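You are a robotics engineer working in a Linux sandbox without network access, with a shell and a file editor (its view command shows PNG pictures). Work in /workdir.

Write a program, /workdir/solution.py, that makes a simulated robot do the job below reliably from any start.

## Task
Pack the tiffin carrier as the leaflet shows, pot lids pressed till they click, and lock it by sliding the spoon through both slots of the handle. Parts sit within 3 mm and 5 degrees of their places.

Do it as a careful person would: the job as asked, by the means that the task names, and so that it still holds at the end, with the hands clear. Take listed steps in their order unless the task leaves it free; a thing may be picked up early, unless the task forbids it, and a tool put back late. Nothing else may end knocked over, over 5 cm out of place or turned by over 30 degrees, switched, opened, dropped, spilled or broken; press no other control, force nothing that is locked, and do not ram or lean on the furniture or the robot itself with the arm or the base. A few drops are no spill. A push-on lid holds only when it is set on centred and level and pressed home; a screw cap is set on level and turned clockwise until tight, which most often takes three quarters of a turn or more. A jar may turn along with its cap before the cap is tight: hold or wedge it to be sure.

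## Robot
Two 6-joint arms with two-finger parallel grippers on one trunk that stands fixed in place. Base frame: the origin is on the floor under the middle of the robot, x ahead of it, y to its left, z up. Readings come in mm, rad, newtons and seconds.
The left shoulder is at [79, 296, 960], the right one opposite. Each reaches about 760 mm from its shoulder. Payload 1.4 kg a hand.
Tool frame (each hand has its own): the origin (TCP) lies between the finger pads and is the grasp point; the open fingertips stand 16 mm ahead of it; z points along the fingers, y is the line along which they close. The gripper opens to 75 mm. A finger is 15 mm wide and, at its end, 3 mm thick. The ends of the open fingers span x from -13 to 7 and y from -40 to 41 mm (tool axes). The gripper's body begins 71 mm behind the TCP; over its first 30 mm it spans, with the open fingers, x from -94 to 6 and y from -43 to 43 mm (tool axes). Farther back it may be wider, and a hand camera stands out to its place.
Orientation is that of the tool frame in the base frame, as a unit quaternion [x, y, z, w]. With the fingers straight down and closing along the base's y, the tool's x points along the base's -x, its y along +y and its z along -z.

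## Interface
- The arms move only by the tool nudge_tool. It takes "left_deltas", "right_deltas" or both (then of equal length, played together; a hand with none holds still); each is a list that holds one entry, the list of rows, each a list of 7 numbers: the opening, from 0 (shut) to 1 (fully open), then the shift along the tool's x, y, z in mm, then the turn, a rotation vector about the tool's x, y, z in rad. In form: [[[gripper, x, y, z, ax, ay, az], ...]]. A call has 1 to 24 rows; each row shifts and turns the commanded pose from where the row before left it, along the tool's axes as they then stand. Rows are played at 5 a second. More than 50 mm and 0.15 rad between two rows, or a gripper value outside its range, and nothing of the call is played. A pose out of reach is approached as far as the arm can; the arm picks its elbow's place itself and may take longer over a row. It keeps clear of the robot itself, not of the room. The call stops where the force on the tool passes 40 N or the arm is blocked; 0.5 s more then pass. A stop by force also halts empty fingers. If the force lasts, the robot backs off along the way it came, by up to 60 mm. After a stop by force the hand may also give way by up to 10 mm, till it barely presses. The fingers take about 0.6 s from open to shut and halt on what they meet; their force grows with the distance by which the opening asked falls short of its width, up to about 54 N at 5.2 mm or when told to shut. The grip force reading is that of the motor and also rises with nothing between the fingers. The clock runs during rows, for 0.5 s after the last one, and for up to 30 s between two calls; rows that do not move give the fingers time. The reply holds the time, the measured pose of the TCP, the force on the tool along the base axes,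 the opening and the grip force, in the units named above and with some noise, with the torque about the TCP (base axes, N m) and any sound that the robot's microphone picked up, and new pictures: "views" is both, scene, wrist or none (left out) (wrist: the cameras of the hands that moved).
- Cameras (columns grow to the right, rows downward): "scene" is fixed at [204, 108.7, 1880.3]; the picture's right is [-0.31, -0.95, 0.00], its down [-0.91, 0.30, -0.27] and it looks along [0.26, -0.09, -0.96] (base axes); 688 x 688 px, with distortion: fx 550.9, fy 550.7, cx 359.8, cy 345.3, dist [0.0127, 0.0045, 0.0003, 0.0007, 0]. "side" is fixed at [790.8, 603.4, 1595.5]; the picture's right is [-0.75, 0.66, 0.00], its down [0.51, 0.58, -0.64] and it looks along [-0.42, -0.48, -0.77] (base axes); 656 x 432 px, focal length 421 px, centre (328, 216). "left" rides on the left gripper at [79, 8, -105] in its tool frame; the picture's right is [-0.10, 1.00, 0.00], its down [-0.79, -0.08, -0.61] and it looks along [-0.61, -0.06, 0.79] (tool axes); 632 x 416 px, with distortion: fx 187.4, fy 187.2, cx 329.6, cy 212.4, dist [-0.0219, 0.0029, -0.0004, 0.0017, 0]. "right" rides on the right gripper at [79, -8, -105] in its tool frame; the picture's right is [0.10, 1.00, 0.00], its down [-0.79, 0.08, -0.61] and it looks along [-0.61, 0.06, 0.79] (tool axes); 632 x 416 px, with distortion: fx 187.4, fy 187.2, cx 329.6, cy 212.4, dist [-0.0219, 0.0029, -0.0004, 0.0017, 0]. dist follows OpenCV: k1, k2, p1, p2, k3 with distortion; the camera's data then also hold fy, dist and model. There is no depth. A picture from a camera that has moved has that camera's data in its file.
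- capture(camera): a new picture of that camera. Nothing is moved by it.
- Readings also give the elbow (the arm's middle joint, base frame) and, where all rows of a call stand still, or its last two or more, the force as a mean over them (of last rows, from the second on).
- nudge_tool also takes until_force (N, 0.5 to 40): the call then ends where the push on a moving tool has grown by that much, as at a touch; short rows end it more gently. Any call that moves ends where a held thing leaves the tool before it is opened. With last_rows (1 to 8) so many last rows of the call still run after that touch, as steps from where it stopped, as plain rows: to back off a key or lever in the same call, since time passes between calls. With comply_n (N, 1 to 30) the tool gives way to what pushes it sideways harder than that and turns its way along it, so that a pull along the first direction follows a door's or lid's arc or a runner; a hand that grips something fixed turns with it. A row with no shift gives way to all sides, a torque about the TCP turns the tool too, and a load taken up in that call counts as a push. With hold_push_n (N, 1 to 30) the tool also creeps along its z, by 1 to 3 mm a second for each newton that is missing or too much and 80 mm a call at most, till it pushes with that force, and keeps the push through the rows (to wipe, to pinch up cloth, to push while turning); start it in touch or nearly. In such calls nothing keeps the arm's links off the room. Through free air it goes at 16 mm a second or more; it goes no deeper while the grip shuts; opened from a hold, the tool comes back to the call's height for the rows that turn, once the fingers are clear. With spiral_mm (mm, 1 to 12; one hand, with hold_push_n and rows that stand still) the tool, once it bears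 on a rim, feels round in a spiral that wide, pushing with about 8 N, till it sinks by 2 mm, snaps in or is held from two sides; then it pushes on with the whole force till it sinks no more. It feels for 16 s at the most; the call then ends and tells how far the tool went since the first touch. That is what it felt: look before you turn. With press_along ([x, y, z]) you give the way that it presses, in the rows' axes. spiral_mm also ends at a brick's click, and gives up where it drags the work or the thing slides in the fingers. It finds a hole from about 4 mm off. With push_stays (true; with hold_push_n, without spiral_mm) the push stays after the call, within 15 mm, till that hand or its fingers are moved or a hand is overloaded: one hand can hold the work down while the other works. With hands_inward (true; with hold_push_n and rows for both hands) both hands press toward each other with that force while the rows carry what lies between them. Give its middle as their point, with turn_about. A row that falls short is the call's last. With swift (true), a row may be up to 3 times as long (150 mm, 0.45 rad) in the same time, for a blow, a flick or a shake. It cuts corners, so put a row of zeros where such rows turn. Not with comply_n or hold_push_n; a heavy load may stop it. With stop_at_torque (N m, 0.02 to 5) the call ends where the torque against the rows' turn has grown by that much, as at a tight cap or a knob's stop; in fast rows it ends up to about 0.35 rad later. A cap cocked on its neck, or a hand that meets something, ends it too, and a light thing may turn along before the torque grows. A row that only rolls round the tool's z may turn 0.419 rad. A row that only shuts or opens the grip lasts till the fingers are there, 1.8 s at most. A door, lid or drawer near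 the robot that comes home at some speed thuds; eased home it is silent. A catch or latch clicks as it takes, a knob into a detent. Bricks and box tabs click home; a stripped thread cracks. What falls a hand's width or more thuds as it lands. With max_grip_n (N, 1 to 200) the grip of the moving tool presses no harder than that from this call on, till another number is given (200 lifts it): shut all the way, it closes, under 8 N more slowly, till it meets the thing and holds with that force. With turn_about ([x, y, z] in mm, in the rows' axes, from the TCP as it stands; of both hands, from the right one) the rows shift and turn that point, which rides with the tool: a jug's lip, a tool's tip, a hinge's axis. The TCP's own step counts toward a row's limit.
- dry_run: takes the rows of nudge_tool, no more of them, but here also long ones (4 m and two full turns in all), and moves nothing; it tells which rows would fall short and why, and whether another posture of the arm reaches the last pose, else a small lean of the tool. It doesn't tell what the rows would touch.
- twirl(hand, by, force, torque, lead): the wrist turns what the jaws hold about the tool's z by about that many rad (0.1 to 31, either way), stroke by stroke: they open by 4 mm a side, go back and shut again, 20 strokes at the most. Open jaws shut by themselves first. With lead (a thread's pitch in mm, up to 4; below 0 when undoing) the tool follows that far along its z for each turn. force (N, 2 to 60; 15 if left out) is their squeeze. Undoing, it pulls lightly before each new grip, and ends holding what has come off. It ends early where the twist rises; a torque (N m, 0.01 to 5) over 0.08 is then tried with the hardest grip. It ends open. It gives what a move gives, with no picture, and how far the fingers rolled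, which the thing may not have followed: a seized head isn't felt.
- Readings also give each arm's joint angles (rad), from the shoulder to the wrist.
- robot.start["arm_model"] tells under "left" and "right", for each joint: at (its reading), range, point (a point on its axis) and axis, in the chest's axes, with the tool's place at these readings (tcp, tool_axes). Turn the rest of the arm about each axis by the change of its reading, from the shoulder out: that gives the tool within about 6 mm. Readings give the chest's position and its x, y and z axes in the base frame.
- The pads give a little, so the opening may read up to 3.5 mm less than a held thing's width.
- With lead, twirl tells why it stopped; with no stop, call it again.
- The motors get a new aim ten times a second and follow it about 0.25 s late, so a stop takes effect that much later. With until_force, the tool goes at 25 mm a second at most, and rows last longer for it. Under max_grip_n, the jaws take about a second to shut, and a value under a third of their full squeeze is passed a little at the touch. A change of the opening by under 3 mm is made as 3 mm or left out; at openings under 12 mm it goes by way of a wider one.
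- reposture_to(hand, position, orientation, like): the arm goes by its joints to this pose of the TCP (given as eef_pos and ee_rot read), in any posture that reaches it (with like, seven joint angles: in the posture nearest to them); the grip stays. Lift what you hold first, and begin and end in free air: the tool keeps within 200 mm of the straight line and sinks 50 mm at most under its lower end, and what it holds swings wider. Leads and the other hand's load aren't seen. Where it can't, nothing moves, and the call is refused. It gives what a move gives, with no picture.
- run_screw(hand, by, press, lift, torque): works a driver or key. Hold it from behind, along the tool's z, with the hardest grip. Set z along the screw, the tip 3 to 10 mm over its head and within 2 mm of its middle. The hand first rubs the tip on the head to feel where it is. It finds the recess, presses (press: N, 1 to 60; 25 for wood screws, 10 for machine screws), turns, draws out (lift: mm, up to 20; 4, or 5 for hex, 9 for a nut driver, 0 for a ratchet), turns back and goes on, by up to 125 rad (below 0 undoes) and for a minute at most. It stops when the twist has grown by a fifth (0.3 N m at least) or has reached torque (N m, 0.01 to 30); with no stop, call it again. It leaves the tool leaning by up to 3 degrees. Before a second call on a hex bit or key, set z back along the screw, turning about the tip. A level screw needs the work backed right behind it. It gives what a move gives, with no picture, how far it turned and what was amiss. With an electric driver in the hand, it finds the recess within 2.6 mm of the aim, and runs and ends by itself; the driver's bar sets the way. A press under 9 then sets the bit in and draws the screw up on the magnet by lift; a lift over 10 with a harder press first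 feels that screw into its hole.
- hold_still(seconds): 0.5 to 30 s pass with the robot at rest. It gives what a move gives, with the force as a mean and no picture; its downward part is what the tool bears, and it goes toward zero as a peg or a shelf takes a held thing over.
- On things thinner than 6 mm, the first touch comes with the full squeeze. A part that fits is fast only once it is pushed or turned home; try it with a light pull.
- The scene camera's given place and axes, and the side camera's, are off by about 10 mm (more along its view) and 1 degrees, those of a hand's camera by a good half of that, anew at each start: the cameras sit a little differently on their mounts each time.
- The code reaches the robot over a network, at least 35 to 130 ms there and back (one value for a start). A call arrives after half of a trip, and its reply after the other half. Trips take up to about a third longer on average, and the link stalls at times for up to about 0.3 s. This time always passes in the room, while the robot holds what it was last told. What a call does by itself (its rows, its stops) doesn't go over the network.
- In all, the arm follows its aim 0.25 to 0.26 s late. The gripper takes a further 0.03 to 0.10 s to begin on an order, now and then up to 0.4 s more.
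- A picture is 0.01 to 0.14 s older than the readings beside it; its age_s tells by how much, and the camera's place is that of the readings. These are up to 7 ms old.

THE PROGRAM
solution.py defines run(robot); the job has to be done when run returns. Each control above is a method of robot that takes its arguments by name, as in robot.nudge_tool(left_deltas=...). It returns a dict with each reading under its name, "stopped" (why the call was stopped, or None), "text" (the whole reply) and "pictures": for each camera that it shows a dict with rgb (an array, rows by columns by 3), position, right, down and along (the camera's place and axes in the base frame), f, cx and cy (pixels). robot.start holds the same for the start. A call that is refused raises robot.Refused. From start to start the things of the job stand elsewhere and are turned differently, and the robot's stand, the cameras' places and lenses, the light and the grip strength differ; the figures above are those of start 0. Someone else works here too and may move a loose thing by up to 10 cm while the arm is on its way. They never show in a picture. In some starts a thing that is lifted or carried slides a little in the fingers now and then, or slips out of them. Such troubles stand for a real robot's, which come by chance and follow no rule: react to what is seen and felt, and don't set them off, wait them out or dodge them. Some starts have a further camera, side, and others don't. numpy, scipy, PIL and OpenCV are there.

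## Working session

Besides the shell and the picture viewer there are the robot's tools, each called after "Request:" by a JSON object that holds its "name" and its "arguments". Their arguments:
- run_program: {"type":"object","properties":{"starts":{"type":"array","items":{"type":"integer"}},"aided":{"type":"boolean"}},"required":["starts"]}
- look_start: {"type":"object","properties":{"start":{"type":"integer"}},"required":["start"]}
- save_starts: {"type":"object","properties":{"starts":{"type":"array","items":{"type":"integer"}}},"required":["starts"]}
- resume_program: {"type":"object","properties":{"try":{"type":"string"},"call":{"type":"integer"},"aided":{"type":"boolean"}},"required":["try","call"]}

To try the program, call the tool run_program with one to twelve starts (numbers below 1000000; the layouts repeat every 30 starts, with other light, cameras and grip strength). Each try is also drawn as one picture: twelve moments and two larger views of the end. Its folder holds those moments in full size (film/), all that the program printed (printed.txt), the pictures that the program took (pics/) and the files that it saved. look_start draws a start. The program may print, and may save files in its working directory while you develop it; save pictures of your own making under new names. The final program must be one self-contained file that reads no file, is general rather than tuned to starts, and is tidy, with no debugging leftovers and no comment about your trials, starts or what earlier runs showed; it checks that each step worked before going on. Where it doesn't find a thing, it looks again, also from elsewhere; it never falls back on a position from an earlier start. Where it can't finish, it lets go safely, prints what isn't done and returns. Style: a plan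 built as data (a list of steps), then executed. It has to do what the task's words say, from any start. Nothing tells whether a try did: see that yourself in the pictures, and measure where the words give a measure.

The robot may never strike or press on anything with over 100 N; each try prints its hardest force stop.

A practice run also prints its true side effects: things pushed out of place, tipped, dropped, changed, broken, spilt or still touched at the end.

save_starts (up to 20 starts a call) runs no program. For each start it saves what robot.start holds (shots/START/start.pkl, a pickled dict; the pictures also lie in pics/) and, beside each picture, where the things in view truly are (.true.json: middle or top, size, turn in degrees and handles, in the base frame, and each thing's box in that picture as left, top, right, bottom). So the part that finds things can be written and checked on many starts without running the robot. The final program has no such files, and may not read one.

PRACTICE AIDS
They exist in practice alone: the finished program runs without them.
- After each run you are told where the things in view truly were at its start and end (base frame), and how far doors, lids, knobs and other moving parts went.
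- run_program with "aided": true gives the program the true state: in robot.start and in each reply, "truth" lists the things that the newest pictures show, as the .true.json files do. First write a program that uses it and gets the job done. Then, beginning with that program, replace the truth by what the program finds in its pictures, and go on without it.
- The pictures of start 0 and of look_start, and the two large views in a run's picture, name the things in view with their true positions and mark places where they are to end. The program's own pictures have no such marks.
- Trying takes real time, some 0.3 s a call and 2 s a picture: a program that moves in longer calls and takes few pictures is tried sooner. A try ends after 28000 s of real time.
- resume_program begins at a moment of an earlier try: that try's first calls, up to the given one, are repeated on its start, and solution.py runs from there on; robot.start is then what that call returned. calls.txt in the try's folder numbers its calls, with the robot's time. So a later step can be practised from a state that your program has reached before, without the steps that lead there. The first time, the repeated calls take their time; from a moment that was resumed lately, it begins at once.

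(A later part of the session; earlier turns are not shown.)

Request:
{"name": "run_program", "arguments": {"starts": [212,213,215,224,228,234,235], "aided": true}}

```text
start 212: the program ran to its end; ended at 868 s after 595 calls; force stops 0; side effects: none; picture: runs/042_start212/film.png
truly, at the start (base frame, mm): red tin middle [370.0, 295.0, 787.0], turned -90.0 degrees; chutney pot middle [320.0, -215.0, 776.0], turned 0.0 degrees; chutney pot middle [320.0, -285.0, 776.0], turned -90.0 degrees; chutney pot middle [320.0, -355.0, 776.0], turned -90.0 degrees; pitha roll middle [293.0, -440.0, 769.0], turned -90.0 degrees; cross divider middle [500.0, -240.0, 777.0], turned 0.0 degrees; orange laddoo middle [470.0, -367.0, 777.0], turned 0.0 degrees; white coconut laddoo middle [470.0, -437.0, 777.0], turned 0.0 degrees; green tin middle [530.0, 295.0, 787.0], turned -90.0 degrees; orange laddoo middle [540.0, -367.0, 777.0], turned 0.0 degrees; pitha roll middle [345.0, -440.0, 769.0], turned -90.0 degrees; pitha roll middle [397.0, -440.0, 769.0], turned -90.0 degrees; white coconut laddoo middle [540.0, -437.0, 777.0], turned 0.0 degrees; carrier lid middle [514.0, 147.0, 771.0], turned 2.0 degrees; carrier handle middle [360.0, -50.0, 798.0], turned -90.0 degrees; locking spoon middle [275.0, -72.0, 775.0], turned -90.0 degrees
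truly, at the end (base frame, mm): red tin middle [448.0, -48.0, 791.0], turned -106.0 degrees; chutney pot middle [424.0, -72.0, 784.0], turned -6.0 degrees; chutney pot middle [440.0, -16.0, 784.0], turned -102.0 degrees; chutney pot middle [481.0, -57.0, 784.0], turned -21.0 degrees; pitha roll middle [415.0, -38.0, 878.0], turned 73.0 degrees; cross divider middle [450.0, -49.0, 836.0], turned -15.0 degrees; orange laddoo middle [439.0, -83.0, 836.0], turned 95.0 degrees; white coconut laddoo middle [482.0, -57.0, 836.0], turned -5.0 degrees; green tin middle [449.0, -49.0, 842.0], turned -105.0 degrees; orange laddoo middle [458.0, -16.0, 835.0], turned 69.0 degrees; pitha roll middle [448.0, -48.0, 878.0], turned 72.0 degrees; pitha roll middle [480.0, -57.0, 878.0], turned 72.0 degrees; white coconut laddoo middle [415.0, -40.0, 835.0], turned 5.0 degrees; carrier lid middle [448.0, -49.0, 925.0], turned -6.0 degrees; carrier handle middle [447.0, -49.0, 968.0], turned -105.0 degrees; locking spoon middle [442.0, -66.0, 938.0], turned -106.0 degrees
roll: the roll is not where it was
DONE call 595

start 213: the program ran to its end; ended at 995 s after 772 calls; force stops 0; side effects: tc roll1 is still touched; picture: runs/042_start213/film.png
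truly, at the start (base frame, mm): red tin middle [470.0, 395.0, 787.0], turned -90.0 degrees; chutney pot middle [420.0, -115.0, 776.0], turned 0.0 degrees; chutney pot middle [420.0, -185.0, 776.0], turned -90.0 degrees; chutney pot middle [420.0, -255.0, 776.0], turned -90.0 degrees; pitha roll middle [393.0, -340.0, 769.0], turned -90.0 degrees; cross divider middle [600.0, -140.0, 777.0], turned 0.0 degrees; orange laddoo middle [570.0, -267.0, 777.0], turned 0.0 degrees; white coconut laddoo middle [570.0, -337.0, 777.0], turned 0.0 degrees; green tin middle [630.0, 397.0, 787.0], turned -90.0 degrees; orange laddoo middle [640.0, -267.0, 777.0], turned 0.0 degrees; pitha roll middle [445.0, -340.0, 769.0], turned -90.0 degrees; pitha roll middle [497.0, -340.0, 769.0], turned -90.0 degrees; white coconut laddoo middle [640.0, -337.0, 777.0], turned 0.0 degrees; carrier lid middle [593.0, 262.0, 791.0], turned -11.0 degrees; carrier handle middle [460.0, 50.0, 798.0], turned -90.0 degrees; locking spoon middle [375.0, 28.0, 775.0], turned -90.0 degrees
truly, at the end (base frame, mm): red tin middle [557.0, 35.0, 791.0], turned -89.0 degrees; chutney pot middle [541.0, 5.0, 784.0], turned 1.0 degrees; chutney pot middle [591.0, 37.0, 784.0], turned -46.0 degrees; chutney pot middle [540.0, 64.0, 784.0], turned -99.0 degrees; pitha roll middle [585.0, 37.0, 877.0], turned 91.0 degrees; cross divider middle [558.0, 36.0, 835.0], turned 1.0 degrees; orange laddoo middle [556.0, 69.0, 835.0], turned 59.0 degrees; white coconut laddoo middle [591.0, 35.0, 835.0], turned 31.0 degrees; green tin middle [557.0, 35.0, 841.0], turned -89.0 degrees; orange laddoo middle [556.0, 0.0, 835.0], turned 21.0 degrees; pitha roll middle [443.0, -341.0, 822.0], turned -90.0 degrees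; pitha roll middle [552.0, 35.0, 877.0], turned 92.0 degrees; white coconut laddoo middle [523.0, 35.0, 835.0], turned 2.0 degrees; carrier lid middle [584.0, 233.0, 771.0], turned 29.0 degrees; carrier handle middle [472.0, 397.0, 798.0], turned -90.0 degrees; locking spoon middle [375.0, 28.0, 775.0], turned -90.0 degrees
frame: the spoon is nowhere to be seen
frame: the spoon is nowhere to be seen
red tin: the red tin seems 4.6 mm and 1.1 degrees off its place
red tin: the red tin seems 4.0 mm and 0.5 degrees off its place
 LAYOVER [ 414.9 -199.7  758.9]
yellow tin: the left arm was stopped: stopped in row 4 (left hand): the held thing left the tool; the commanded pose is now the measured one
 LAYOVER [ 414.9 -199.7  758.9]
roll: the roll does not go in
<run_path>.Abort: too many calls

start 215: the program ran to its end; ended at 876 s after 617 calls; force stops 0; side effects: none; picture: runs/042_start215/film.png
truly, at the start (base frame, mm): red tin middle [420.0, 295.0, 787.0], turned -90.0 degrees; chutney pot middle [370.0, -215.0, 776.0], turned 0.0 degrees; chutney pot middle [370.0, -285.0, 776.0], turned -90.0 degrees; chutney pot middle [370.0, -355.0, 776.0], turned -90.0 degrees; pitha roll middle [343.0, -440.0, 769.0], turned -90.0 degrees; cross divider middle [550.0, -240.0, 777.0], turned 0.0 degrees; orange laddoo middle [520.0, -367.0, 777.0], turned 0.0 degrees; white coconut laddoo middle [520.0, -437.0, 777.0], turned 0.0 degrees; green tin middle [580.0, 295.0, 787.0], turned -90.0 degrees; orange laddoo middle [590.0, -367.0, 777.0], turned 0.0 degrees; pitha roll middle [395.0, -440.0, 769.0], turned -90.0 degrees; pitha roll middle [447.0, -440.0, 769.0], turned -90.0 degrees; white coconut laddoo middle [590.0, -437.0, 777.0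], turned 0.0 degrees; carrier lid middle [556.0, 127.0, 771.0], turned 3.0 degrees; carrier handle middle [410.0, -50.0, 798.0], turned -90.0 degrees; locking spoon middle [325.0, -72.0, 775.0], turned -90.0 degrees
truly, at the end (base frame, mm): red tin middle [500.0, -63.0, 791.0], turned -102.0 degrees; chutney pot middle [491.0, -31.0, 784.0], turned 4.0 degrees; chutney pot middle [477.0, -89.0, 784.0], turned -82.0 degrees; chutney pot middle [534.0, -71.0, 784.0], turned -28.0 degrees; pitha roll middle [533.0, -71.0, 878.0], turned 79.0 degrees; cross divider middle [501.0, -64.0, 836.0], turned -13.0 degrees; orange laddoo middle [509.0, -30.0, 835.0], turned 119.0 degrees; white coconut laddoo middle [534.0, -71.0, 836.0], turned 10.0 degrees; green tin middle [501.0, -65.0, 842.0], turned -103.0 degrees; orange laddoo middle [494.0, -99.0, 837.0], turned 37.0 degrees; pitha roll middle [500.0, -64.0, 878.0], turned 78.0 degrees; pitha roll middle [467.0, -58.0, 878.0], turned 77.0 degrees; white coconut laddoo middle [465.0, -56.0, 836.0], turned 6.0 degrees; carrier lid middle [501.0, -63.0, 926.0], turned -35.0 degrees; carrier handle middle [501.0, -64.0, 968.0], turned -103.0 degrees; locking spoon middle [496.0, -83.0, 938.0], turned -102.0 degrees
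pot: the pot is not where it was
pot: the right arm was stopped: stopped in row 4 (right hand): the held thing left the tool; the commanded pose is now the measured one
DONE call 617

start 224: the program ran to its end; ended at 1064 s after 740 calls; force stops 0; side effects: none; picture: runs/042_start224/film.png
truly, at the start (base frame, mm): red tin middle [420.0, 445.0, 787.0], turned -90.0 degrees; chutney pot middle [370.0, -65.0, 776.0], turned 0.0 degrees; chutney pot middle [370.0, -135.0, 776.0], turned -90.0 degrees; chutney pot middle [370.0, -205.0, 776.0], turned -90.0 degrees; pitha roll middle [343.0, -290.0, 769.0], turned -90.0 degrees; cross divider middle [550.0, -90.0, 777.0], turned 0.0 degrees; orange laddoo middle [520.0, -217.0, 777.0], turned 0.0 degrees; white coconut laddoo middle [520.0, -287.0, 777.0], turned 0.0 degrees; green tin middle [580.0, 445.0, 787.0], turned -90.0 degrees; orange laddoo middle [590.0, -217.0, 777.0], turned 0.0 degrees; pitha roll middle [395.0, -290.0, 769.0], turned -90.0 degrees; pitha roll middle [447.0, -290.0, 769.0], turned -90.0 degrees; white coconut laddoo middle [590.0, -287.0, 777.0], turned 0.0 degrees; carrier lid middle [557.0, 297.0, 771.0], turned -2.0 degrees; carrier handle middle [410.0, 100.0, 798.0], turned -90.0 degrees; locking spoon middle [325.0, 78.0, 775.0], turned -90.0 degrees
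truly, at the end (base frame, mm): red tin middle [504.0, 80.0, 791.0], turned -103.0 degrees; chutney pot middle [481.0, 55.0, 784.0], turned 1.0 degrees; chutney pot middle [536.0, 72.0, 784.0], turned -48.0 degrees; chutney pot middle [495.0, 111.0, 784.0], turned -103.0 degrees; pitha roll middle [473.0, 89.0, 878.0], turned 77.0 degrees; cross divider middle [506.0, 81.0, 836.0], turned -13.0 degrees; orange laddoo middle [513.0, 113.0, 836.0], turned 56.0 degrees; white coconut laddoo middle [470.0, 87.0, 835.0], turned -13.0 degrees; green tin middle [505.0, 80.0, 842.0], turned -103.0 degrees; orange laddoo middle [498.0, 46.0, 836.0], turned 37.0 degrees; pitha roll middle [506.0, 79.0, 878.0], turned 77.0 degrees; pitha roll middle [538.0, 72.0, 879.0], turned 77.0 degrees; white coconut laddoo middle [538.0, 73.0, 837.0], turned -33.0 degrees; carrier lid middle [505.0, 80.0, 926.0], turned -55.0 degrees; carrier handle middle [504.0, 81.0, 968.0], turned 77.0 degrees; locking spoon middle [501.0, 65.0, 938.0], turned -104.0 degrees
red tin: the red tin seems 4.5 mm and 1.7 degrees off its place
pot: the left arm was stopped: stopped in row 4 (left hand): the held thing left the tool; the commanded pose is now the measured one
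pot lid: the pot lid is not where it was
 LAYOVER [470.7 -67.7 759. ]
DONE call 740

start 228: the program ran to its end; ended at 874 s after 605 calls; force stops 0; side effects: none; picture: runs/042_start228/film.png
truly, at the start (base frame, mm): red tin middle [370.0, 295.0, 787.0], turned -90.0 degrees; chutney pot middle [320.0, -215.0, 776.0], turned 0.0 degrees; chutney pot middle [320.0, -285.0, 776.0], turned -90.0 degrees; chutney pot middle [320.0, -355.0, 776.0], turned -90.0 degrees; pitha roll middle [293.0, -440.0, 769.0], turned -90.0 degrees; cross divider middle [500.0, -240.0, 777.0], turned 0.0 degrees; orange laddoo middle [470.0, -367.0, 777.0], turned 0.0 degrees; white coconut laddoo middle [470.0, -437.0, 777.0], turned 0.0 degrees; green tin middle [531.0, 298.0, 787.0], turned -90.0 degrees; orange laddoo middle [540.0, -367.0, 777.0], turned 0.0 degrees; pitha roll middle [345.0, -440.0, 769.0], turned -90.0 degrees; pitha roll middle [397.0, -440.0, 769.0], turned -90.0 degrees; white coconut laddoo middle [540.0, -437.0, 777.0], turned 0.0 degrees; carrier lid middle [504.0, 161.0, 791.0], turned -4.0 degrees; carrier handle middle [360.0, -50.0, 798.0], turned -90.0 degrees; locking spoon middle [275.0, -72.0, 775.0], turned -90.0 degrees
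truly, at the end (base frame, mm): red tin middle [449.0, -45.0, 791.0], turned -107.0 degrees; chutney pot middle [424.0, -69.0, 784.0], turned -17.0 degrees; chutney pot middle [442.0, -13.0, 784.0], turned -120.0 degrees; chutney pot middle [480.0, -56.0, 784.0], turned -27.0 degrees; pitha roll middle [417.0, -38.0, 878.0], turned 73.0 degrees; cross divider middle [451.0, -47.0, 836.0], turned 73.0 degrees; orange laddoo middle [439.0, -80.0, 836.0], turned 84.0 degrees; white coconut laddoo middle [482.0, -56.0, 837.0], turned -16.0 degrees; green tin middle [450.0, -46.0, 842.0], turned -107.0 degrees; orange laddoo middle [459.0, -12.0, 836.0], turned 114.0 degrees; pitha roll middle [450.0, -47.0, 878.0], turned 73.0 degrees; pitha roll middle [482.0, -59.0, 879.0], turned 74.0 degrees; white coconut laddoo middle [416.0, -36.0, 835.0], turned 3.0 degrees; carrier lid middle [448.0, -46.0, 926.0], turned 44.0 degrees; carrier handle middle [448.0, -46.0, 968.0], turned -107.0 degrees; locking spoon middle [446.0, -61.0, 938.0], turned -107.0 degrees
green tin: the fingers missed the green tin
DONE call 605

start 234: the program ran to its end; ended at 856 s after 609 calls; force stops 0; side effects: none; picture: runs/042_start234/film.png
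truly, at the start (base frame, mm): red tin middle [470.0, 345.0, 787.0], turned -90.0 degrees; chutney pot middle [420.0, -165.0, 776.0], turned 0.0 degrees; chutney pot middle [420.0, -235.0, 776.0], turned -90.0 degrees; chutney pot middle [420.0, -305.0, 776.0], turned -90.0 degrees; pitha roll middle [393.0, -390.0, 769.0], turned -90.0 degrees; cross divider middle [600.0, -190.0, 777.0], turned 0.0 degrees; orange laddoo middle [570.0, -317.0, 777.0], turned 0.0 degrees; white coconut laddoo middle [570.0, -387.0, 777.0], turned 0.0 degrees; green tin middle [630.0, 345.0, 787.0], turned -90.0 degrees; orange laddoo middle [640.0, -317.0, 777.0], turned 0.0 degrees; pitha roll middle [445.0, -390.0, 769.0], turned -90.0 degrees; pitha roll middle [497.0, -390.0, 769.0], turned -90.0 degrees; white coconut laddoo middle [640.0, -387.0, 777.0], turned 0.0 degrees; carrier lid middle [601.0, 190.0, 771.0], turned 1.0 degrees; carrier handle middle [460.0, 0.0, 798.0], turned -90.0 degrees; locking spoon middle [375.0, -22.0, 775.0], turned -90.0 degrees
truly, at the end (base frame, mm): red tin middle [551.0, -15.0, 791.0], turned -99.0 degrees; chutney pot middle [531.0, -42.0, 784.0], turned -21.0 degrees; chutney pot middle [540.0, 16.0, 784.0], turned -113.0 degrees; chutney pot middle [584.0, -20.0, 784.0], turned -40.0 degrees; pitha roll middle [553.0, -14.0, 877.0], turned 82.0 degrees; cross divider middle [551.0, -16.0, 835.0], turned -8.0 degrees; orange laddoo middle [557.0, 19.0, 835.0], turned 69.0 degrees; white coconut laddoo middle [587.0, -20.0, 835.0], turned 12.0 degrees; green tin middle [552.0, -15.0, 841.0], turned -98.0 degrees; orange laddoo middle [545.0, -47.0, 835.0], turned -21.0 degrees; pitha roll middle [520.0, -11.0, 877.0], turned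 82.0 degrees; pitha roll middle [588.0, -20.0, 877.0], turned 85.0 degrees; white coconut laddoo middle [518.0, -9.0, 835.0], turned 5.0 degrees; carrier lid middle [553.0, -15.0, 924.0], turned -32.0 degrees; carrier handle middle [553.0, -14.0, 968.0], turned -98.0 degrees; locking spoon middle [549.0, -33.0, 938.0], turned -98.0 degrees
pot: the fingers missed the pot
DONE call 609

start 235: the program ran to its end; ended at 860 s after 604 calls; force stops 0; side effects: none; picture: runs/042_start235/film.png
truly, at the start (base frame, mm): red tin middle [470.0, 295.0, 787.0], turned -90.0 degrees; chutney pot middle [420.0, -215.0, 776.0], turned 0.0 degrees; chutney pot middle [420.0, -285.0, 776.0], turned -90.0 degrees; chutney pot middle [420.0, -355.0, 776.0], turned -90.0 degrees; pitha roll middle [393.0, -440.0, 769.0], turned -90.0 degrees; cross divider middle [600.0, -240.0, 777.0], turned 0.0 degrees; orange laddoo middle [570.0, -367.0, 777.0], turned 0.0 degrees; white coconut laddoo middle [570.0, -437.0, 777.0], turned 0.0 degrees; green tin middle [631.0, 299.0, 787.0], turned -90.0 degrees; orange laddoo middle [640.0, -367.0, 777.0], turned 0.0 degrees; pitha roll middle [445.0, -440.0, 769.0], turned -90.0 degrees; pitha roll middle [497.0, -440.0, 769.0], turned -90.0 degrees; white coconut laddoo middle [640.0, -437.0, 777.0], turned 0.0 degrees; carrier lid middle [594.0, 153.0, 771.0], turned -6.0 degrees; carrier handle middle [460.0, -50.0, 798.0], turned -90.0 degrees; locking spoon middle [375.0, -72.0, 775.0], turned -90.0 degrees
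truly, at the end (base frame, mm): red tin middle [548.0, -61.0, 791.0], turned -105.0 degrees; chutney pot middle [524.0, -86.0, 784.0], turned -16.0 degrees; chutney pot middle [581.0, -70.0, 784.0], turned -170.0 degrees; chutney pot middle [540.0, -28.0, 784.0], turned -85.0 degrees; pitha roll middle [514.0, -51.0, 878.0], turned 75.0 degrees; cross divider middle [549.0, -61.0, 836.0], turned -15.0 degrees; orange laddoo middle [557.0, -29.0, 835.0], turned 46.0 degrees; white coconut laddoo middle [582.0, -70.0, 836.0], turned -5.0 degrees; green tin middle [548.0, -62.0, 842.0], turned -105.0 degrees; orange laddoo middle [540.0, -96.0, 836.0], turned -35.0 degrees; pitha roll middle [547.0, -62.0, 878.0], turned 75.0 degrees; pitha roll middle [581.0, -68.0, 878.0], turned 75.0 degrees; white coconut laddoo middle [515.0, -53.0, 835.0], turned -4.0 degrees; carrier lid middle [548.0, -62.0, 925.0], turned -31.0 degrees; carrier handle middle [548.0, -62.0, 968.0], turned -105.0 degrees; locking spoon middle [544.0, -76.0, 938.0], turned -106.0 degrees
DONE call 604
```

```bash
cd /workdir; python3 judge.py <<'E'
212|448 -48 -106|449 -49 -105|424 -72 440 -16 481 -57|450 -49 -15|439 -83 482 -57 458 -16 415 -40|415 -38 73 448 -48 72 480 -57 72|448 -49|447 -49 -105|442 -66 -106
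215|500 -63 -102|501 -65 -103|491 -31 477 -89 534 -71|501 -64 -13|509 -30 534 -71 494 -99 465 -56|533 -71 79 500 -64 78 467 -58 77|501 -63|501 -64 -103|496 -83 -102
224|504 80 -103|505 80 -103|481 55 536 72 495 111|506 81 -13|513 113 470 87 498 46 538 73|473 89 77 506 79 77 538 72 77|505 80|504 81 77|501 65 -104
228|449 -45 -107|450 -46 -107|424 -69 442 -13 480 -56|451 -47 73|439 -80 482 -56 459 -12 416 -36|417 -38 73 450 -47 73 482 -59 74|448 -46|448 -46 -107|446 -61 -107
234|551 -15 -99|552 -15 -98|531 -42 540 16 584 -20|551 -16 -8|557 19 587 -20 545 -47 518 -9|553 -14 82 520 -11 82 588 -20 85|553 -15|553 -14 -98|549 -33 -98
235|548 -61 -105|548 -62 -105|524 -86 581 -70 540 -28|549 -61 -15|557 -29 582 -70 540 -96 515 -53|514 -51 75 547 -62 75 581 -68 75|548 -62|548 -62 -105|544 -76 -106
E
python3 lg.py 042_start213 0 22 | grep -a -E "^(STEP|MISFIT|FRAME|WAY|!!|locate|LAY)" | cut -c1-170
```

```text
212 green 1.4/1 pots 0.6 1.0 0.5 div 1.0/0 lad 1.0 1.3 0.8 0.2 rolls 2.3/-2 1.1/-3 1.6/-3 lid 1.0 handle 1.6/0 spoon 2.8/0
215 green 2.2/-1 pots 1.5 0.8 1.2 div 1.0/0 lad 0.9 2.2 0.9 2.2 rolls 1.3/2 1.0/1 1.9/0 lid 2.0 handle 0.5/0 spoon 3.2/0
224 green 1.0/0 pots 0.2 1.2 1.8 div 1.4/0 lad 1.1 1.3 0.9 1.4 rolls 1.8/0 1.4/0 0.4/0 lid 0.0 handle 1.1/0 spoon 0.9/-1
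228 green 1.4/0 pots 0.8 1.3 1.8 div 1.4/0 lad 0.9 1.5 1.3 0.6 rolls 2.0/0 1.4/0 3.1/1 lid 2.0 handle 1.6/0 spoon 1.3/0
234 green 1.0/1 pots 1.5 1.4 0.7 div 1.4/0 lad 0.7 0.4 3.4 1.3 rolls 1.1/0 1.4/0 1.9/3 lid 1.0 handle 1.8/0 spoon 1.9/0
235 green 1.0/0 pots 1.0 0.3 0.8 div 1.4/0 lad 0.8 1.1 1.1 0.8 rolls 2.5/0 1.0/0 2.8/0 lid 0.0 handle 0.5/0 spoon 1.3/-1
STEP 0 frame call 0
locate all 1
!! frame: the spoon is nowhere to be seen
locate all 1
!! frame: the spoon is nowhere to be seen
locate all 1
locate ['white laddoo', 'orange laddoo'] 3
WAY frame left cost 6.7 drop 0 from [578.   37.5 758.9] pick h0 p50 r-0 put h-16 p50 r-0 grip [ -3.6  69.  200.1]
FRAME [546.8 14.7 759.0 0 0.1 -15.4]
STEP 1 red tin call 37
WAY red tin left cost 6.9 drop 0 from [459.9 381.  759.1] pick h40 p50 r-0 put h25 p50 r0 grip [-40.4  49.7  51.6]
MISFIT red tin [4.6 0.6 1.1] [4.3 -0.4 2.1 0.1 -0.6 1.1]
!! red tin: the red tin seems 4.6 mm and 1.1 degrees off its place
WAY red tin left cost 8.8 drop 0 from [548.3  18.1 763.4] pick h24 p50 r-0 put h23 p49 r0 grip [-31.2  55.9  51.6]
MISFIT red tin [4.0 0.5 0.3] [3.5 -0.2 2.8 0.3 -0.4 0.3]
!! red tin: the red tin seems 4.0 mm and 0.5 degrees off its place
WAY red tin left cost 6.1 drop 0 from [549.9  22.8 763.4] pick h-49 p40 r-0 put h-49 p40 r-1 grip [-50.  -40.   52.8]
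MISFIT red tin [2.8 0.6 0.1] [2.2 -0.4 2.5 -0.3 -0.6 -0.1]
FRAME [549.3 22.9 756.8 -0.1 0.5 1.1] | red tin [2.2 -0.4 6.2 -0.3 -0.6 -0.1] T[558 35 791 y-89 t0]
STEP 2 handle call 163
WAY handle left cost 2.3 drop 0 from [453.2  36.3 759. ] pick h-90 p0 r30 put h-90 p0 r30 grip [ 3.  -2.  75.5]
FRAME [549.7 22.2 756.9 -0.1 0.4 1.0] | red tin [2.0 -0.4 6.1 -0.3 -0.5 0.1] T[558 35 791 y-89 t0]
STEP 3 pot call 188
WAY pot left cost 8.9 drop 0 from [ 414.1 -129.6  758.9] pick h-65 p40 r0 put h-64 p40 r-0 grip [-5.4  0.  41.8]
MISFIT pot [0.3 0.3 0] [0.2 -0.1 0.3 0.1 0.3 -64.9]
FRAME [550.1 21.6 756.7 0 0.5 1.0] | red tin [1.2 -0.9 6.1 -0.2 -0.6 0] T[558 35 791 y-89 t0] | pot [-15.6 -30.4 9.7 0.2 -0.3 -64.9] T[541 4 784 y1 t0]
STEP 4 pot call 213
WAY pot right cost 9.4 drop 0 from [ 414.5 -270.   759. ] pick h75 p40 r-0 put h66 p40 r-0 grip [-5.4  0.  41.8]
MISFIT pot [1.0 0.1 0] [0.4 0.9 0.3 0.1 0 65.2]
FRAME [550 22.8 756.6 0 0.1 1.3] | pot [-15.4 -30.4 9.8 0.4 0.3 -65.0] T[541 4 784 y1 t0] | pot [-15.4 29.6 9.8 0.1 -0.2 65.1] T[541 64 784 y-99 t0]
STEP 5 pot call 242
WAY pot left cost 3.8 drop 0 from [ 414.4 -200.   758.9] pick h-50 p40 r0 put h-9 p40 r0 grip [-5.4  0.  41.8]
MISFIT pot [1.4 0.6 0] [-0.9 0.8 0.9 -0.1 -0.6 -9.9]
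FRAME [549.6 21.0 756.7 0 0.2 1.2] | pot [-15.7 29.2 10.2 -0.2 -0.8 65.1] T[541 64 784 y-99 t0] | pot [33.8 0 10.7 -0.2 -0.7 -10] T[591 36 784 y-49 t0]
STEP 6 pot lid call 270
WAY pot lid left cost 11.7 drop 0 from [ 484.5 -129.4  759. ] pick h-45 p35 r-0 put h-74 p35 r-0 grip [-5.9  0.  21.1]
MISFIT pot lid [1.4 0.5 0] [0.2 -1.0 -1.2 -0.4 0.4 -74.9]
FRAME [548.9 19.7 756.7 -0.1 0.1 1.3] | pot [34.4 -0.2 10.2 -0.5 -0.9 -9.9] T[590 34 784 y-47 t0] | pot lid [-16.2 -31.2 36.6 -0.4 0.1 -74.8]
STEP 7 pot lid call 306
WAY pot lid right cost 13.8 drop 0 from [ 484.9 -199.7  759.1] pick h40 p40 r-0 put h66 p40 r-0 grip [-6.6  0.  20.8]
MISFIT pot lid [2.0 0.8 0] [1.5 0.5 -1.6 0.8 -0.1 65.3]
FRAME [549.2 22.6 756.5 -0.1 0.2 1.5] | pot lid [-16.5 -30.9 36.8 0.4 0.2 -74.9]  | pot lid [-15.4 29.1 36.3 0.9 -0.4 65.3]
STEP 8 pot lid call 337
WAY pot lid right cost 6.5 drop 0 from [ 485.3 -269.9  759.1] pick h-70 p45 r0 put h11 p45 r0 grip [-7.2  0.  20.3]
MISFIT pot lid [3.0 0.9 0] [2.6 0.6 -2.0 0.5 -0.8 9.6]
FRAME [551.9 22.6 756.4 -0.2 0.3 1.8] | pot lid [-15.7 27.7 36.6 1.4 -0.3 65.2]  | pot lid [36.6 -1.1 36.1 0.7 -1.1 9.5]
STEP 9 carrier lid call 369
WAY carrier lid left cost 5.4 drop 0 from [586.1 252.3 779.7] pick h-46 p21 r19 put h-5 p30 r0 grip [-5.1  0.  33.4]
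FRAME [551.3 22.3 756.1 -0.3 0 2.6] | pot lid [-15.9 27.6 36.8 1.2 -0.1 65.1]  | pot lid [35.9 -1.3 36.4 0.5 -0.9 9.4]
STEP 10 green tin call 391
WAY green tin left cost 3.8 drop 0 from [621.5 384.  758.7] pick h-59 p40 r0 put h-57 p40 r-0 grip [56.1 30.8 52.8]
MISFIT green tin [3.0 0.7 0.5] [0.3 -0.1 4.3 -1.0 -0.5 179.5]
FRAME [552.2 21.1 756.0 0 0 2.0] | pot lid [35.3 -1.0 36.5 0.6 -0.6 9.3]  | green tin [0.3 -0.1 58.0 -1.0 -0.5 179.5] T[559 35 842 y-89 t1]
STEP 11 divider call 422
WAY divider right cost 12.6 drop 0 from [ 594.2 -153.9  758.7] pick h45 p50 r0 put h47 p51 r-0 grip [21.4 21.4 35.6]
MISFIT divider [0.8 0.5 0.2] [0.2 -0.5 0.9 0.4 -0.3 -0.2]
FRAME [550.9 22.5 756.2 0 -0.1 1.7] | green tin [2.0 0.6 57.7 0.8 1.0 -180] T[559 36 842 y-89 t1] | divider [2.1 0 62.0 1.1 -0.8 -0.1] T[560 36 836 y1 t1]
STEP 12 orange laddoo call 452
WAY orange laddoo right cost 13.6 drop 20 from [ 565.4 -281.1  759. ] pick h10 p45 r-5 put h72 p46 r-5 grip [-7.1  1.2 30.8]
MISFIT orange laddoo [0.6 0 0] [0 -0.6 0 0 0 70.2]
FRAME [550.6 23.0 756.3 0 -0.1 1.9] | divider [2.8 0.6 61.3 0.7 -0.5 -0.1] T[560 36 836 y1 t1] | orange laddoo [2.1 35.0 61.2 0.3 -1.0 70.1] T[558 70 836 y59 t1]
STEP 13 orange laddoo call 476
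WAY orange laddoo right cost 18.9 drop 20 from [ 635.3 -280.8  759. ] pick h-0 p50 r0 put h-18 p50 r1 grip [-8.1  0.  30.3]
LAYOVER [ 414.9 -199.7  758.9]
WAY orange laddoo right cost 2.7 drop 0 from [ 635.3 -280.8  759. ] pick h-0 p35 r0 put h40 p35 r0 grip [-5.1  0.  31.5]
WAY orange laddoo left cost 11.3 drop 20 from [ 416.5 -198.9  759. ] pick h-50 p45 r0 put h-68 p45 r1 grip [-7.1  0.  30.8]
MISFIT orange laddoo [1.3 0 0] [-1.3 -0.1 0 0 0 -70.1]
FRAME [550.6 21.0 756.5 0 -0.1 1.6] | orange laddoo [1.7 34.6 61.3 0.2 -0.9 70.3] T[558 70 836 y59 t1] | orange laddoo [0.7 -34.4 60.4 0.9 -0.2 -70] T[558 1 835 y21 t1]
STEP 14 white laddoo call 518
WAY white laddoo right cost 11.5 drop 20 from [ 565.8 -351.3  759.1] pick h-20 p45 r0 put h12 p46 r0 grip [-7.1  0.  30.8]
MISFIT white laddoo [1.0 0 0] [0.4 -0.9 0 0 0 10]
FRAME [550.1 21.3 756.6 -0.1 0 1.7] | orange laddoo [1.3 -34.6 60.4 1.1 -0.3 -69.9] T[558 1 835 y21 t1] | white laddoo [37.9 -0.3 61.2 0.6 -0.9 10.2] T[594 36 836 y31 t1]
STEP 15 white laddoo call 545
WAY white laddoo right cost 6.2 drop 17 from [ 635.7 -350.7  759. ] pick h0 p35 r0 put h2 p36 r1 grip [-5.1  0.  31.5]
MISFIT white laddoo [0.9 0 0] [0.9 0.3 0 0 0 0.2]
FRAME [551.4 21.7 757.0 -0.1 -0.1 1.8] | white laddoo [37.4 -0.4 60.9 0.6 -0.8 10] T[594 36 836 y31 t1] | white laddoo [-32.1 0.9 60 0.7 -0.7 0.2] T[524 35 835 y2 t1]
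STEP 16 yellow tin call 568
WAY yellow tin left cost 2.2 drop 0 from [417.2 220.3 759.2] pick h-60 p40 r-0 put h-58 p40 r0 grip [-56.1 -30.8  52.8]
!! yellow tin: the left arm was stopped: stopped in row 4 (left hand): the held thing left the tool; the commanded pose is now the measured one
locate ['yellow tin'] 1
WAY yellow tin left cost 2.2 drop 0 from [409.8 214.5 759. ] pick h-61 p40 r0 put h-58 p40 r0 grip [56.1 30.8 52.8]
MISFIT yellow tin [3.4 0.6 1.5] [1.5 1.5 3.9 0.8 0.5 -178.5]
FRAME [551.0 20.4 756.9 -0.1 -0.2 0.2] | white laddoo [-32.5 0.7 60.1 0.7 -0.7 0.1] T[525 35 835 y2 t1] | yellow tin [1.5 1.5 107.6 0.8 0.5 -178.5]
STEP 17 roll call 605
WAY roll right cost 43.1 drop 8 from [ 493.  -355.   759.1] pick h-89 p45 r0 put h92 p45 r-21 grip [-0.   4.6 21.3]
LAYOVER [ 414.9 -199.7  758.9]
WAY roll right cost 2.4 drop 0 from [ 388.7 -355.6  759.2] pick h-90 p-0 r0 put h90 p0 r0 grip [ 0.   2.5 23.3]
WAY roll left cost 35.4 drop 8 from [ 414.9 -198.9  759. ] pick h-90 p40 r0 put h-88 p40 r21 grip [-0.  -0.4 21.9]
MISFIT roll [2.2 0 0.2] [-2.1 -0.8 0 0 0 179.8]
FRAME [550.1 20.6 757.2 -0.1 -0.1 1.3] | yellow tin [1.3 0.7 107.2 0.8 0.6 -179.6]  | roll [33.2 0.2 110.9 0.8 0.6 -179.8] T[594 39 878 y92 t1]
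STEP 18 roll call 658
WAY roll right cost 28.4 drop 8 from [ 493.  -355.1  759.1] pick h-89 p40 r0 put h92 p40 r-16 grip [-0.  -0.4 21.9]
MISFIT roll [0.8 0 0.1] [0.6 -0.4 0 0 0 0.1]
FRAME [550.6 22.5 757.2 0.1 0 1.7] | roll [36.3 0.3 110.9 0.9 0.9 -179.8] T[594 39 878 y92 t1] | roll [1.1 0.7 110.5 0.6 -0.6 0] T[558 37 878 y91 t1]
STEP 19 roll call 683
WAY roll right cost 96.8 drop 0 from [ 440.9 -355.3  759.1] pick h-89 p30 r-0 put h91 p31 r-21 grip [-0.  -4.3 22.8]
!! roll: the roll does not go in
locate ['roll'] 1
WAY roll right cost 96.9 drop 0 from [ 441.8 -355.9  759. ] pick h-90 p30 r-0 put h92 p30 r-20 grip [-0.  -4.3 22.8]
!! <run_path>.Abort: too many calls
```

```bash
cd /workdir && python3 lg.py 042_start213 0 1 | grep -a -v "^c[0-9]* " | cut -c1-250 | head -90
```

```text
STEP 0 frame call 0
locate all 1
!! frame: the spoon is nowhere to be seen
locate all 1
!! frame: the spoon is nowhere to be seen
locate all 1
LOOK 1 c5 scene
LOOK 2 c7 l h[3.0 -17.3 -5.1] fg0.56
LOOK 3 c10 r h[6.1 -13.2 -8.5] fg0.52
locate ['white laddoo', 'orange laddoo'] 3
LOOK 4 c11 scene
LOOK 5 c13 r h[0.4 3.8 2.2] fg0.44
REHEARSE [578.0 37.5 758.9 0 0.3 0.4] 460.4 cpu 25
REHEARSE [543.0 37.5 758.9 0 0.3 -15.6] 95.8 cpu 32
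REHEARSE [543.0 24.5 758.9 0 0.3 -15.6] 74.6 cpu 41
REHEARSE [543.0 50.5 758.9 0 0.3 -15.6] 90.7 cpu 49
REHEARSE [546.8 15.7 758.9 0 0.3 -15.6] 72.5 cpu 59
REHEARSE [546.8 59.3 758.9 0 0.3 -15.6] 114.1 cpu 65
REHEARSE [554.6 7.5 758.9 0 0.3 -15.6] 75.6 cpu 74
REHEARSE [565.0 1.8 758.9 0 0.3 -15.6] 81.7 cpu 80
REHEARSE [565.0 73.2 758.9 0 0.3 -15.6] 99.3 cpu 84
WAY frame left cost 6.7 drop 0 from [578.   37.5 758.9] pick h0 p50 r-0 put h-16 p50 r-0 grip [ -3.6  69.  200.1]
LOOK 6 c17 l h[6.1 1.2 1.6] fg0.52  | frame 1212 s0.32 d[3.1 -1.9 0.2 -0.2 -0.2 -1.8]
LOOK 7 c19 l h[-0.2 -0.3 -0.1] fg0.56  | frame 965 s0.31 d[-0.5 0.9 0 0 0 0.7]
LOOK 8 c27 l h[1.3 1.8 0.5] fg0.56  | frame 1504 s0.37 d[-3.3 -1.0 0.5 0.6 0.4 0.8]
LOOK 9 c29 l h[0.4 -0.5 0.4] fg0.46  | frame 1510 s0.37 d[-0.3 0.2 0.1 0.1 0.1 0]
LOOK 10 c37 l h[-0.8 0.4 -0.4] fg0.46  | frame 848 s0.33 d[0.4 -0.4 0 0 0.1 0.3]
FRAME [546.8 14.7 759.0 0 0.1 -15.4]
STEP 1 red tin call 37
WAY red tin left cost 6.9 drop 0 from [459.9 381.  759.1] pick h40 p50 r-0 put h25 p50 r0 grip [-40.4  49.7  51.6]
LOOK 11 c40 l h[0 -3.9 -0.8] fg0.44  | red tin 1583 s0.44 d[-0.1 1.0 0.2 0.2 -0.1 -0.1]
LOOK 12 c42 l h[0 -0.2 -0.1] fg0.44  | red tin 1578 s0.44 d[0 1.1 0 0.1 0 0.1]
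LOOK 13 c47 l h[0.4 0.5 0.1] fg0.44  | red tin 1152 s0.31 d[2.2 2.2 0.8 0.1 0.3 0.6]
LOOK 14 c49 l h[0.6 -0.2 -0.6] fg0.54  | red tin 1154 s0.45 d[0.4 0.3 -0.1 -0.2 0 0.5] | frame 826 s0.23 d[-0.5 1.6 0 0.1 0 -0.2]
LOOK 15 c49 l h[0.5 0.4 0.4] fg0.53  | red tin 1154 s0.45 d[0.4 0.3 -0.2 -0.2 0 0.5] | frame 825 s0.30 d[-2.7 3.5 -0.1 0 0.2 -1.4]
LOOK 16 c49 l h[0.6 0 -0.7] fg0.54  | red tin 1154 s0.45 d[0.4 0.3 -0.1 -0.2 0 0.5] | frame 826 s0.32 d[-3.2 2.0 -0.4 -0.1 0.6 -1.5]
LOOK 17 c49 l h[0 0 0] fg0.54  | red tin 1154 s0.45 d[0 0 0 0 0 0.1]
LOOK 18 c49 l h[0.5 0.2 -1.3] fg0.53  | red tin 1153 s0.45 d[0.3 0.2 -0.2 -0.2 0 0.4] | frame 834 s0.28 d[-2.7 1.8 -0.1 0.1 0.2 -0.4]
LOOK 19 c49 l h[0 0 0.1] fg0.54  | red tin 1154 s0.45 d[0 0 0 0 0 0.1]
LOOK 20 c55 l h[0.4 -0.4 -0.1] fg0.57  | red tin 1147 s0.42 d[0.2 0.5 0 0.2 0 0.3]
LOOK 21 c60 l h[0.4 -0.1 -0.1] fg0.51  | red tin 1121 s0.43 d[-0.1 0 0 0 0 0.1] | frame 1035 s0.33 d[0.4 -0.2 -0.2 0 -0.1 1.0]
LOOK 22 c64 l h[-0.9 -0.6 1.4] fg0.31  | red tin 370 s0.51 d[1.1 0.6 0.1 0.2 -0.6 0.3] | frame 765 s0.26 d[-1.6 1.0 -0.6 0 -0.2 0.5]
LOOK 23 c64 l h[-0.9 -0.5 1.5] fg0.31  | red tin 370 s0.51 d[1.1 0.6 0.1 0.2 -0.6 0.3] | frame 831 s0.32 d[-3.0 -0.8 -0.2 0 0 7.6]
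LOOK 24 c73 l h[-0.1 0.1 0.9] fg0.60  | red tin 856 s0.29 d[-0.9 -1.1 -1.3 -0.3 0.6 0.2] | frame 819 s0.33 d[1.1 2.0 0 0.1 0 1.0]
LOOK 25 c73 l h[-0.1 0.1 0.9] fg0.60  | red tin 853 s0.29 d[-0.9 -1.1 -1.3 -0.3 0.6 0.2] | frame 818 s0.33 d[1.1 2.0 -0.1 0.1 0 0.9]
MISFIT red tin [4.6 0.6 1.1] [4.3 -0.4 2.1 0.1 -0.6 1.1]
!! red tin: the red tin seems 4.6 mm and 1.1 degrees off its place
WAY red tin left cost 8.8 drop 0 from [548.3  18.1 763.4] pick h24 p50 r-0 put h23 p49 r0 grip [-31.2  55.9  51.6]
LOOK 26 c76 l h[0.4 -0.5 -0.1] fg0.61  | red tin 1164 s0.38 d[0.3 1.1 -0.2 -0.1 0.1 1.4]
LOOK 27 c87 l h[0.2 0.8 0.3] fg0.58  | red tin 1128 s0.51 d[1.1 1.5 -0.3 0.1 0 0.3]
LOOK 28 c89 l h[-0.4 -0.2 -0.2] fg0.60  | red tin 1126 s0.55 d[0.2 0.4 0 0 0 0.1] | frame 827 s0.28 d[3.2 2.4 0 0 0 0.2]
LOOK 29 c89 l h[-0.4 -0.1 -0.2] fg0.60  | red tin 1126 s0.55 d[0.2 0.4 0 0 0 0.1] | frame 827 s0.33 d[4.7 1.8 -0.1 0 0.1 2.4]
LOOK 30 c96 l h[0.9 0.1 0.1] fg0.57  | red tin 1126 s0.51 d[-0.1 0.2 -0.1 0.1 0 -0.1] | frame 971 s0.38 d[0.7 -0.1 0 -0.2 -0.2 1.2]
LOOK 31 c99 l h[-0.7 0.4 0.1] fg0.55  | red tin 1115 s0.52 d[0 0.1 0 0 0 -0.1]
LOOK 32 c103 l h[-0.5 0 0.8] fg0.31  | red tin 372 s0.50 d[0.3 0 0.1 0.1 -0.3 0] | frame 704 s0.24 d[4.3 -1.9 0.2 0 0.1 -0.3]
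LOOK 33 c103 l h[-0.6 0 0.7] fg0.31  | red tin 372 s0.50 d[0.3 0 0.1 0.1 -0.3 0] | frame 808 s0.27 d[-3.6 -0.2 -0.1 -0.1 0.1 4.2]
creep -> [-3.7 1.8 -2.8] [-0.1 0.9 0.4] SHORT
LOOK 34 c109 l h[1.1 -0.7 -0.2] fg0.19  | red tin 398 s0.49 d[0 -0.3 0.2 -0.1 -0.1 -0.1] | frame 735 s0.30 d[0.8 1.1 0 0 0.1 0.1]
LOOK 35 c109 l h[1.1 -0.7 -0.2] fg0.19  | red tin 398 s0.49 d[0 -0.3 0.2 -0.1 -0.1 -0.1] | frame 734 s0.31 d[0.7 1.1 -0.1 -0.1 0.2 -0.2]
LOOK 36 c120 l h[0.2 -0.5 -0.4] fg0.59  | red tin 752 s0.31 d[0.2 -2.4 0.5 -0.1 0.3 -0.1] | frame 836 s0.25 d[-0.1 2.3 0 0.1 0 -0.4]
LOOK 37 c120 l h[0.1 -0.4 -0.3] fg0.59  | frame 847 s0.30 d[1.8 1.8 0 0.1 -0.1 -1.0]
MISFIT red tin [4.0 0.5 0.3] [3.5 -0.2 2.8 0.3 -0.4 0.3]
!! red tin: the red tin seems 4.0 mm and 0.5 degrees off its place
WAY red tin left cost 6.1 drop 0 from [549.9  22.8 763.4] pick h-49 p40 r-0 put h-49 p40 r-1 grip [-50.  -40.   52.8]
LOOK 38 c127 l h[-0.5 0.6 -0.2] fg0.48  | red tin 1491 s0.34 d[0.6 -0.1 -0.6 -0.3 -0.2 0.9]
LOOK 39 c127 l h[-0.4 0.6 -0.1] fg0.48  | red tin 1520 s0.34 d[-1.5 1.3 -0.6 -0.4 -0.3 0.4]
LOOK 40 c140 l h[0.8 1.0 0.1] fg0.41  | red tin 1200 s0.48 d[1.6 -0.2 2.5 1.4 -1.3 -1.2]
LOOK 41 c142 l h[0 -0.4 -0.2] fg0.40  | red tin 1214 s0.47 d[0 0 0.1 0 0 -0.2]
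LOOK 42 c148 l h[0.4 -0.4 -0.3] fg0.40  | red tin 1217 s0.47 d[0.1 0 -0.1 0 0 -0.1] | frame 855 s0.33 d[1.1 0.2 0 0 0 -0.5]
LOOK 43 c151 l h[-0.1 0 -0.3] fg0.42
LOOK 44 c155 l h[-0.3 2.3 0] fg0.46  | red tin 926 s0.38 d[-0.1 0.1 0 0 0 0.1]
LOOK 45 c163 l h[0.4 -1.1 -0.2] fg0.51  | red tin 1426 s0.34 d[-0.7 -0.8 -0.1 0 0 -0.2] | frame 432 s0.31 d[0.6 1.3 0 0 0 0.4]
MISFIT red tin [2.8 0.6 0.1] [2.2 -0.4 2.5 -0.3 -0.6 -0.1]
FRAME [549.3 22.9 756.8 -0.1 0.5 1.1] | red tin [2.2 -0.4 6.2 -0.3 -0.6 -0.1] T[558 35 791 y-89 t0]
TRUE red tin [-72.0 -362.0 4.0] yaw 1 tilt 0 basetilt 0 est [2.2 -0.4 2.5 -0.3 -0.6 -0.1] goal [0 0 3.7]
```

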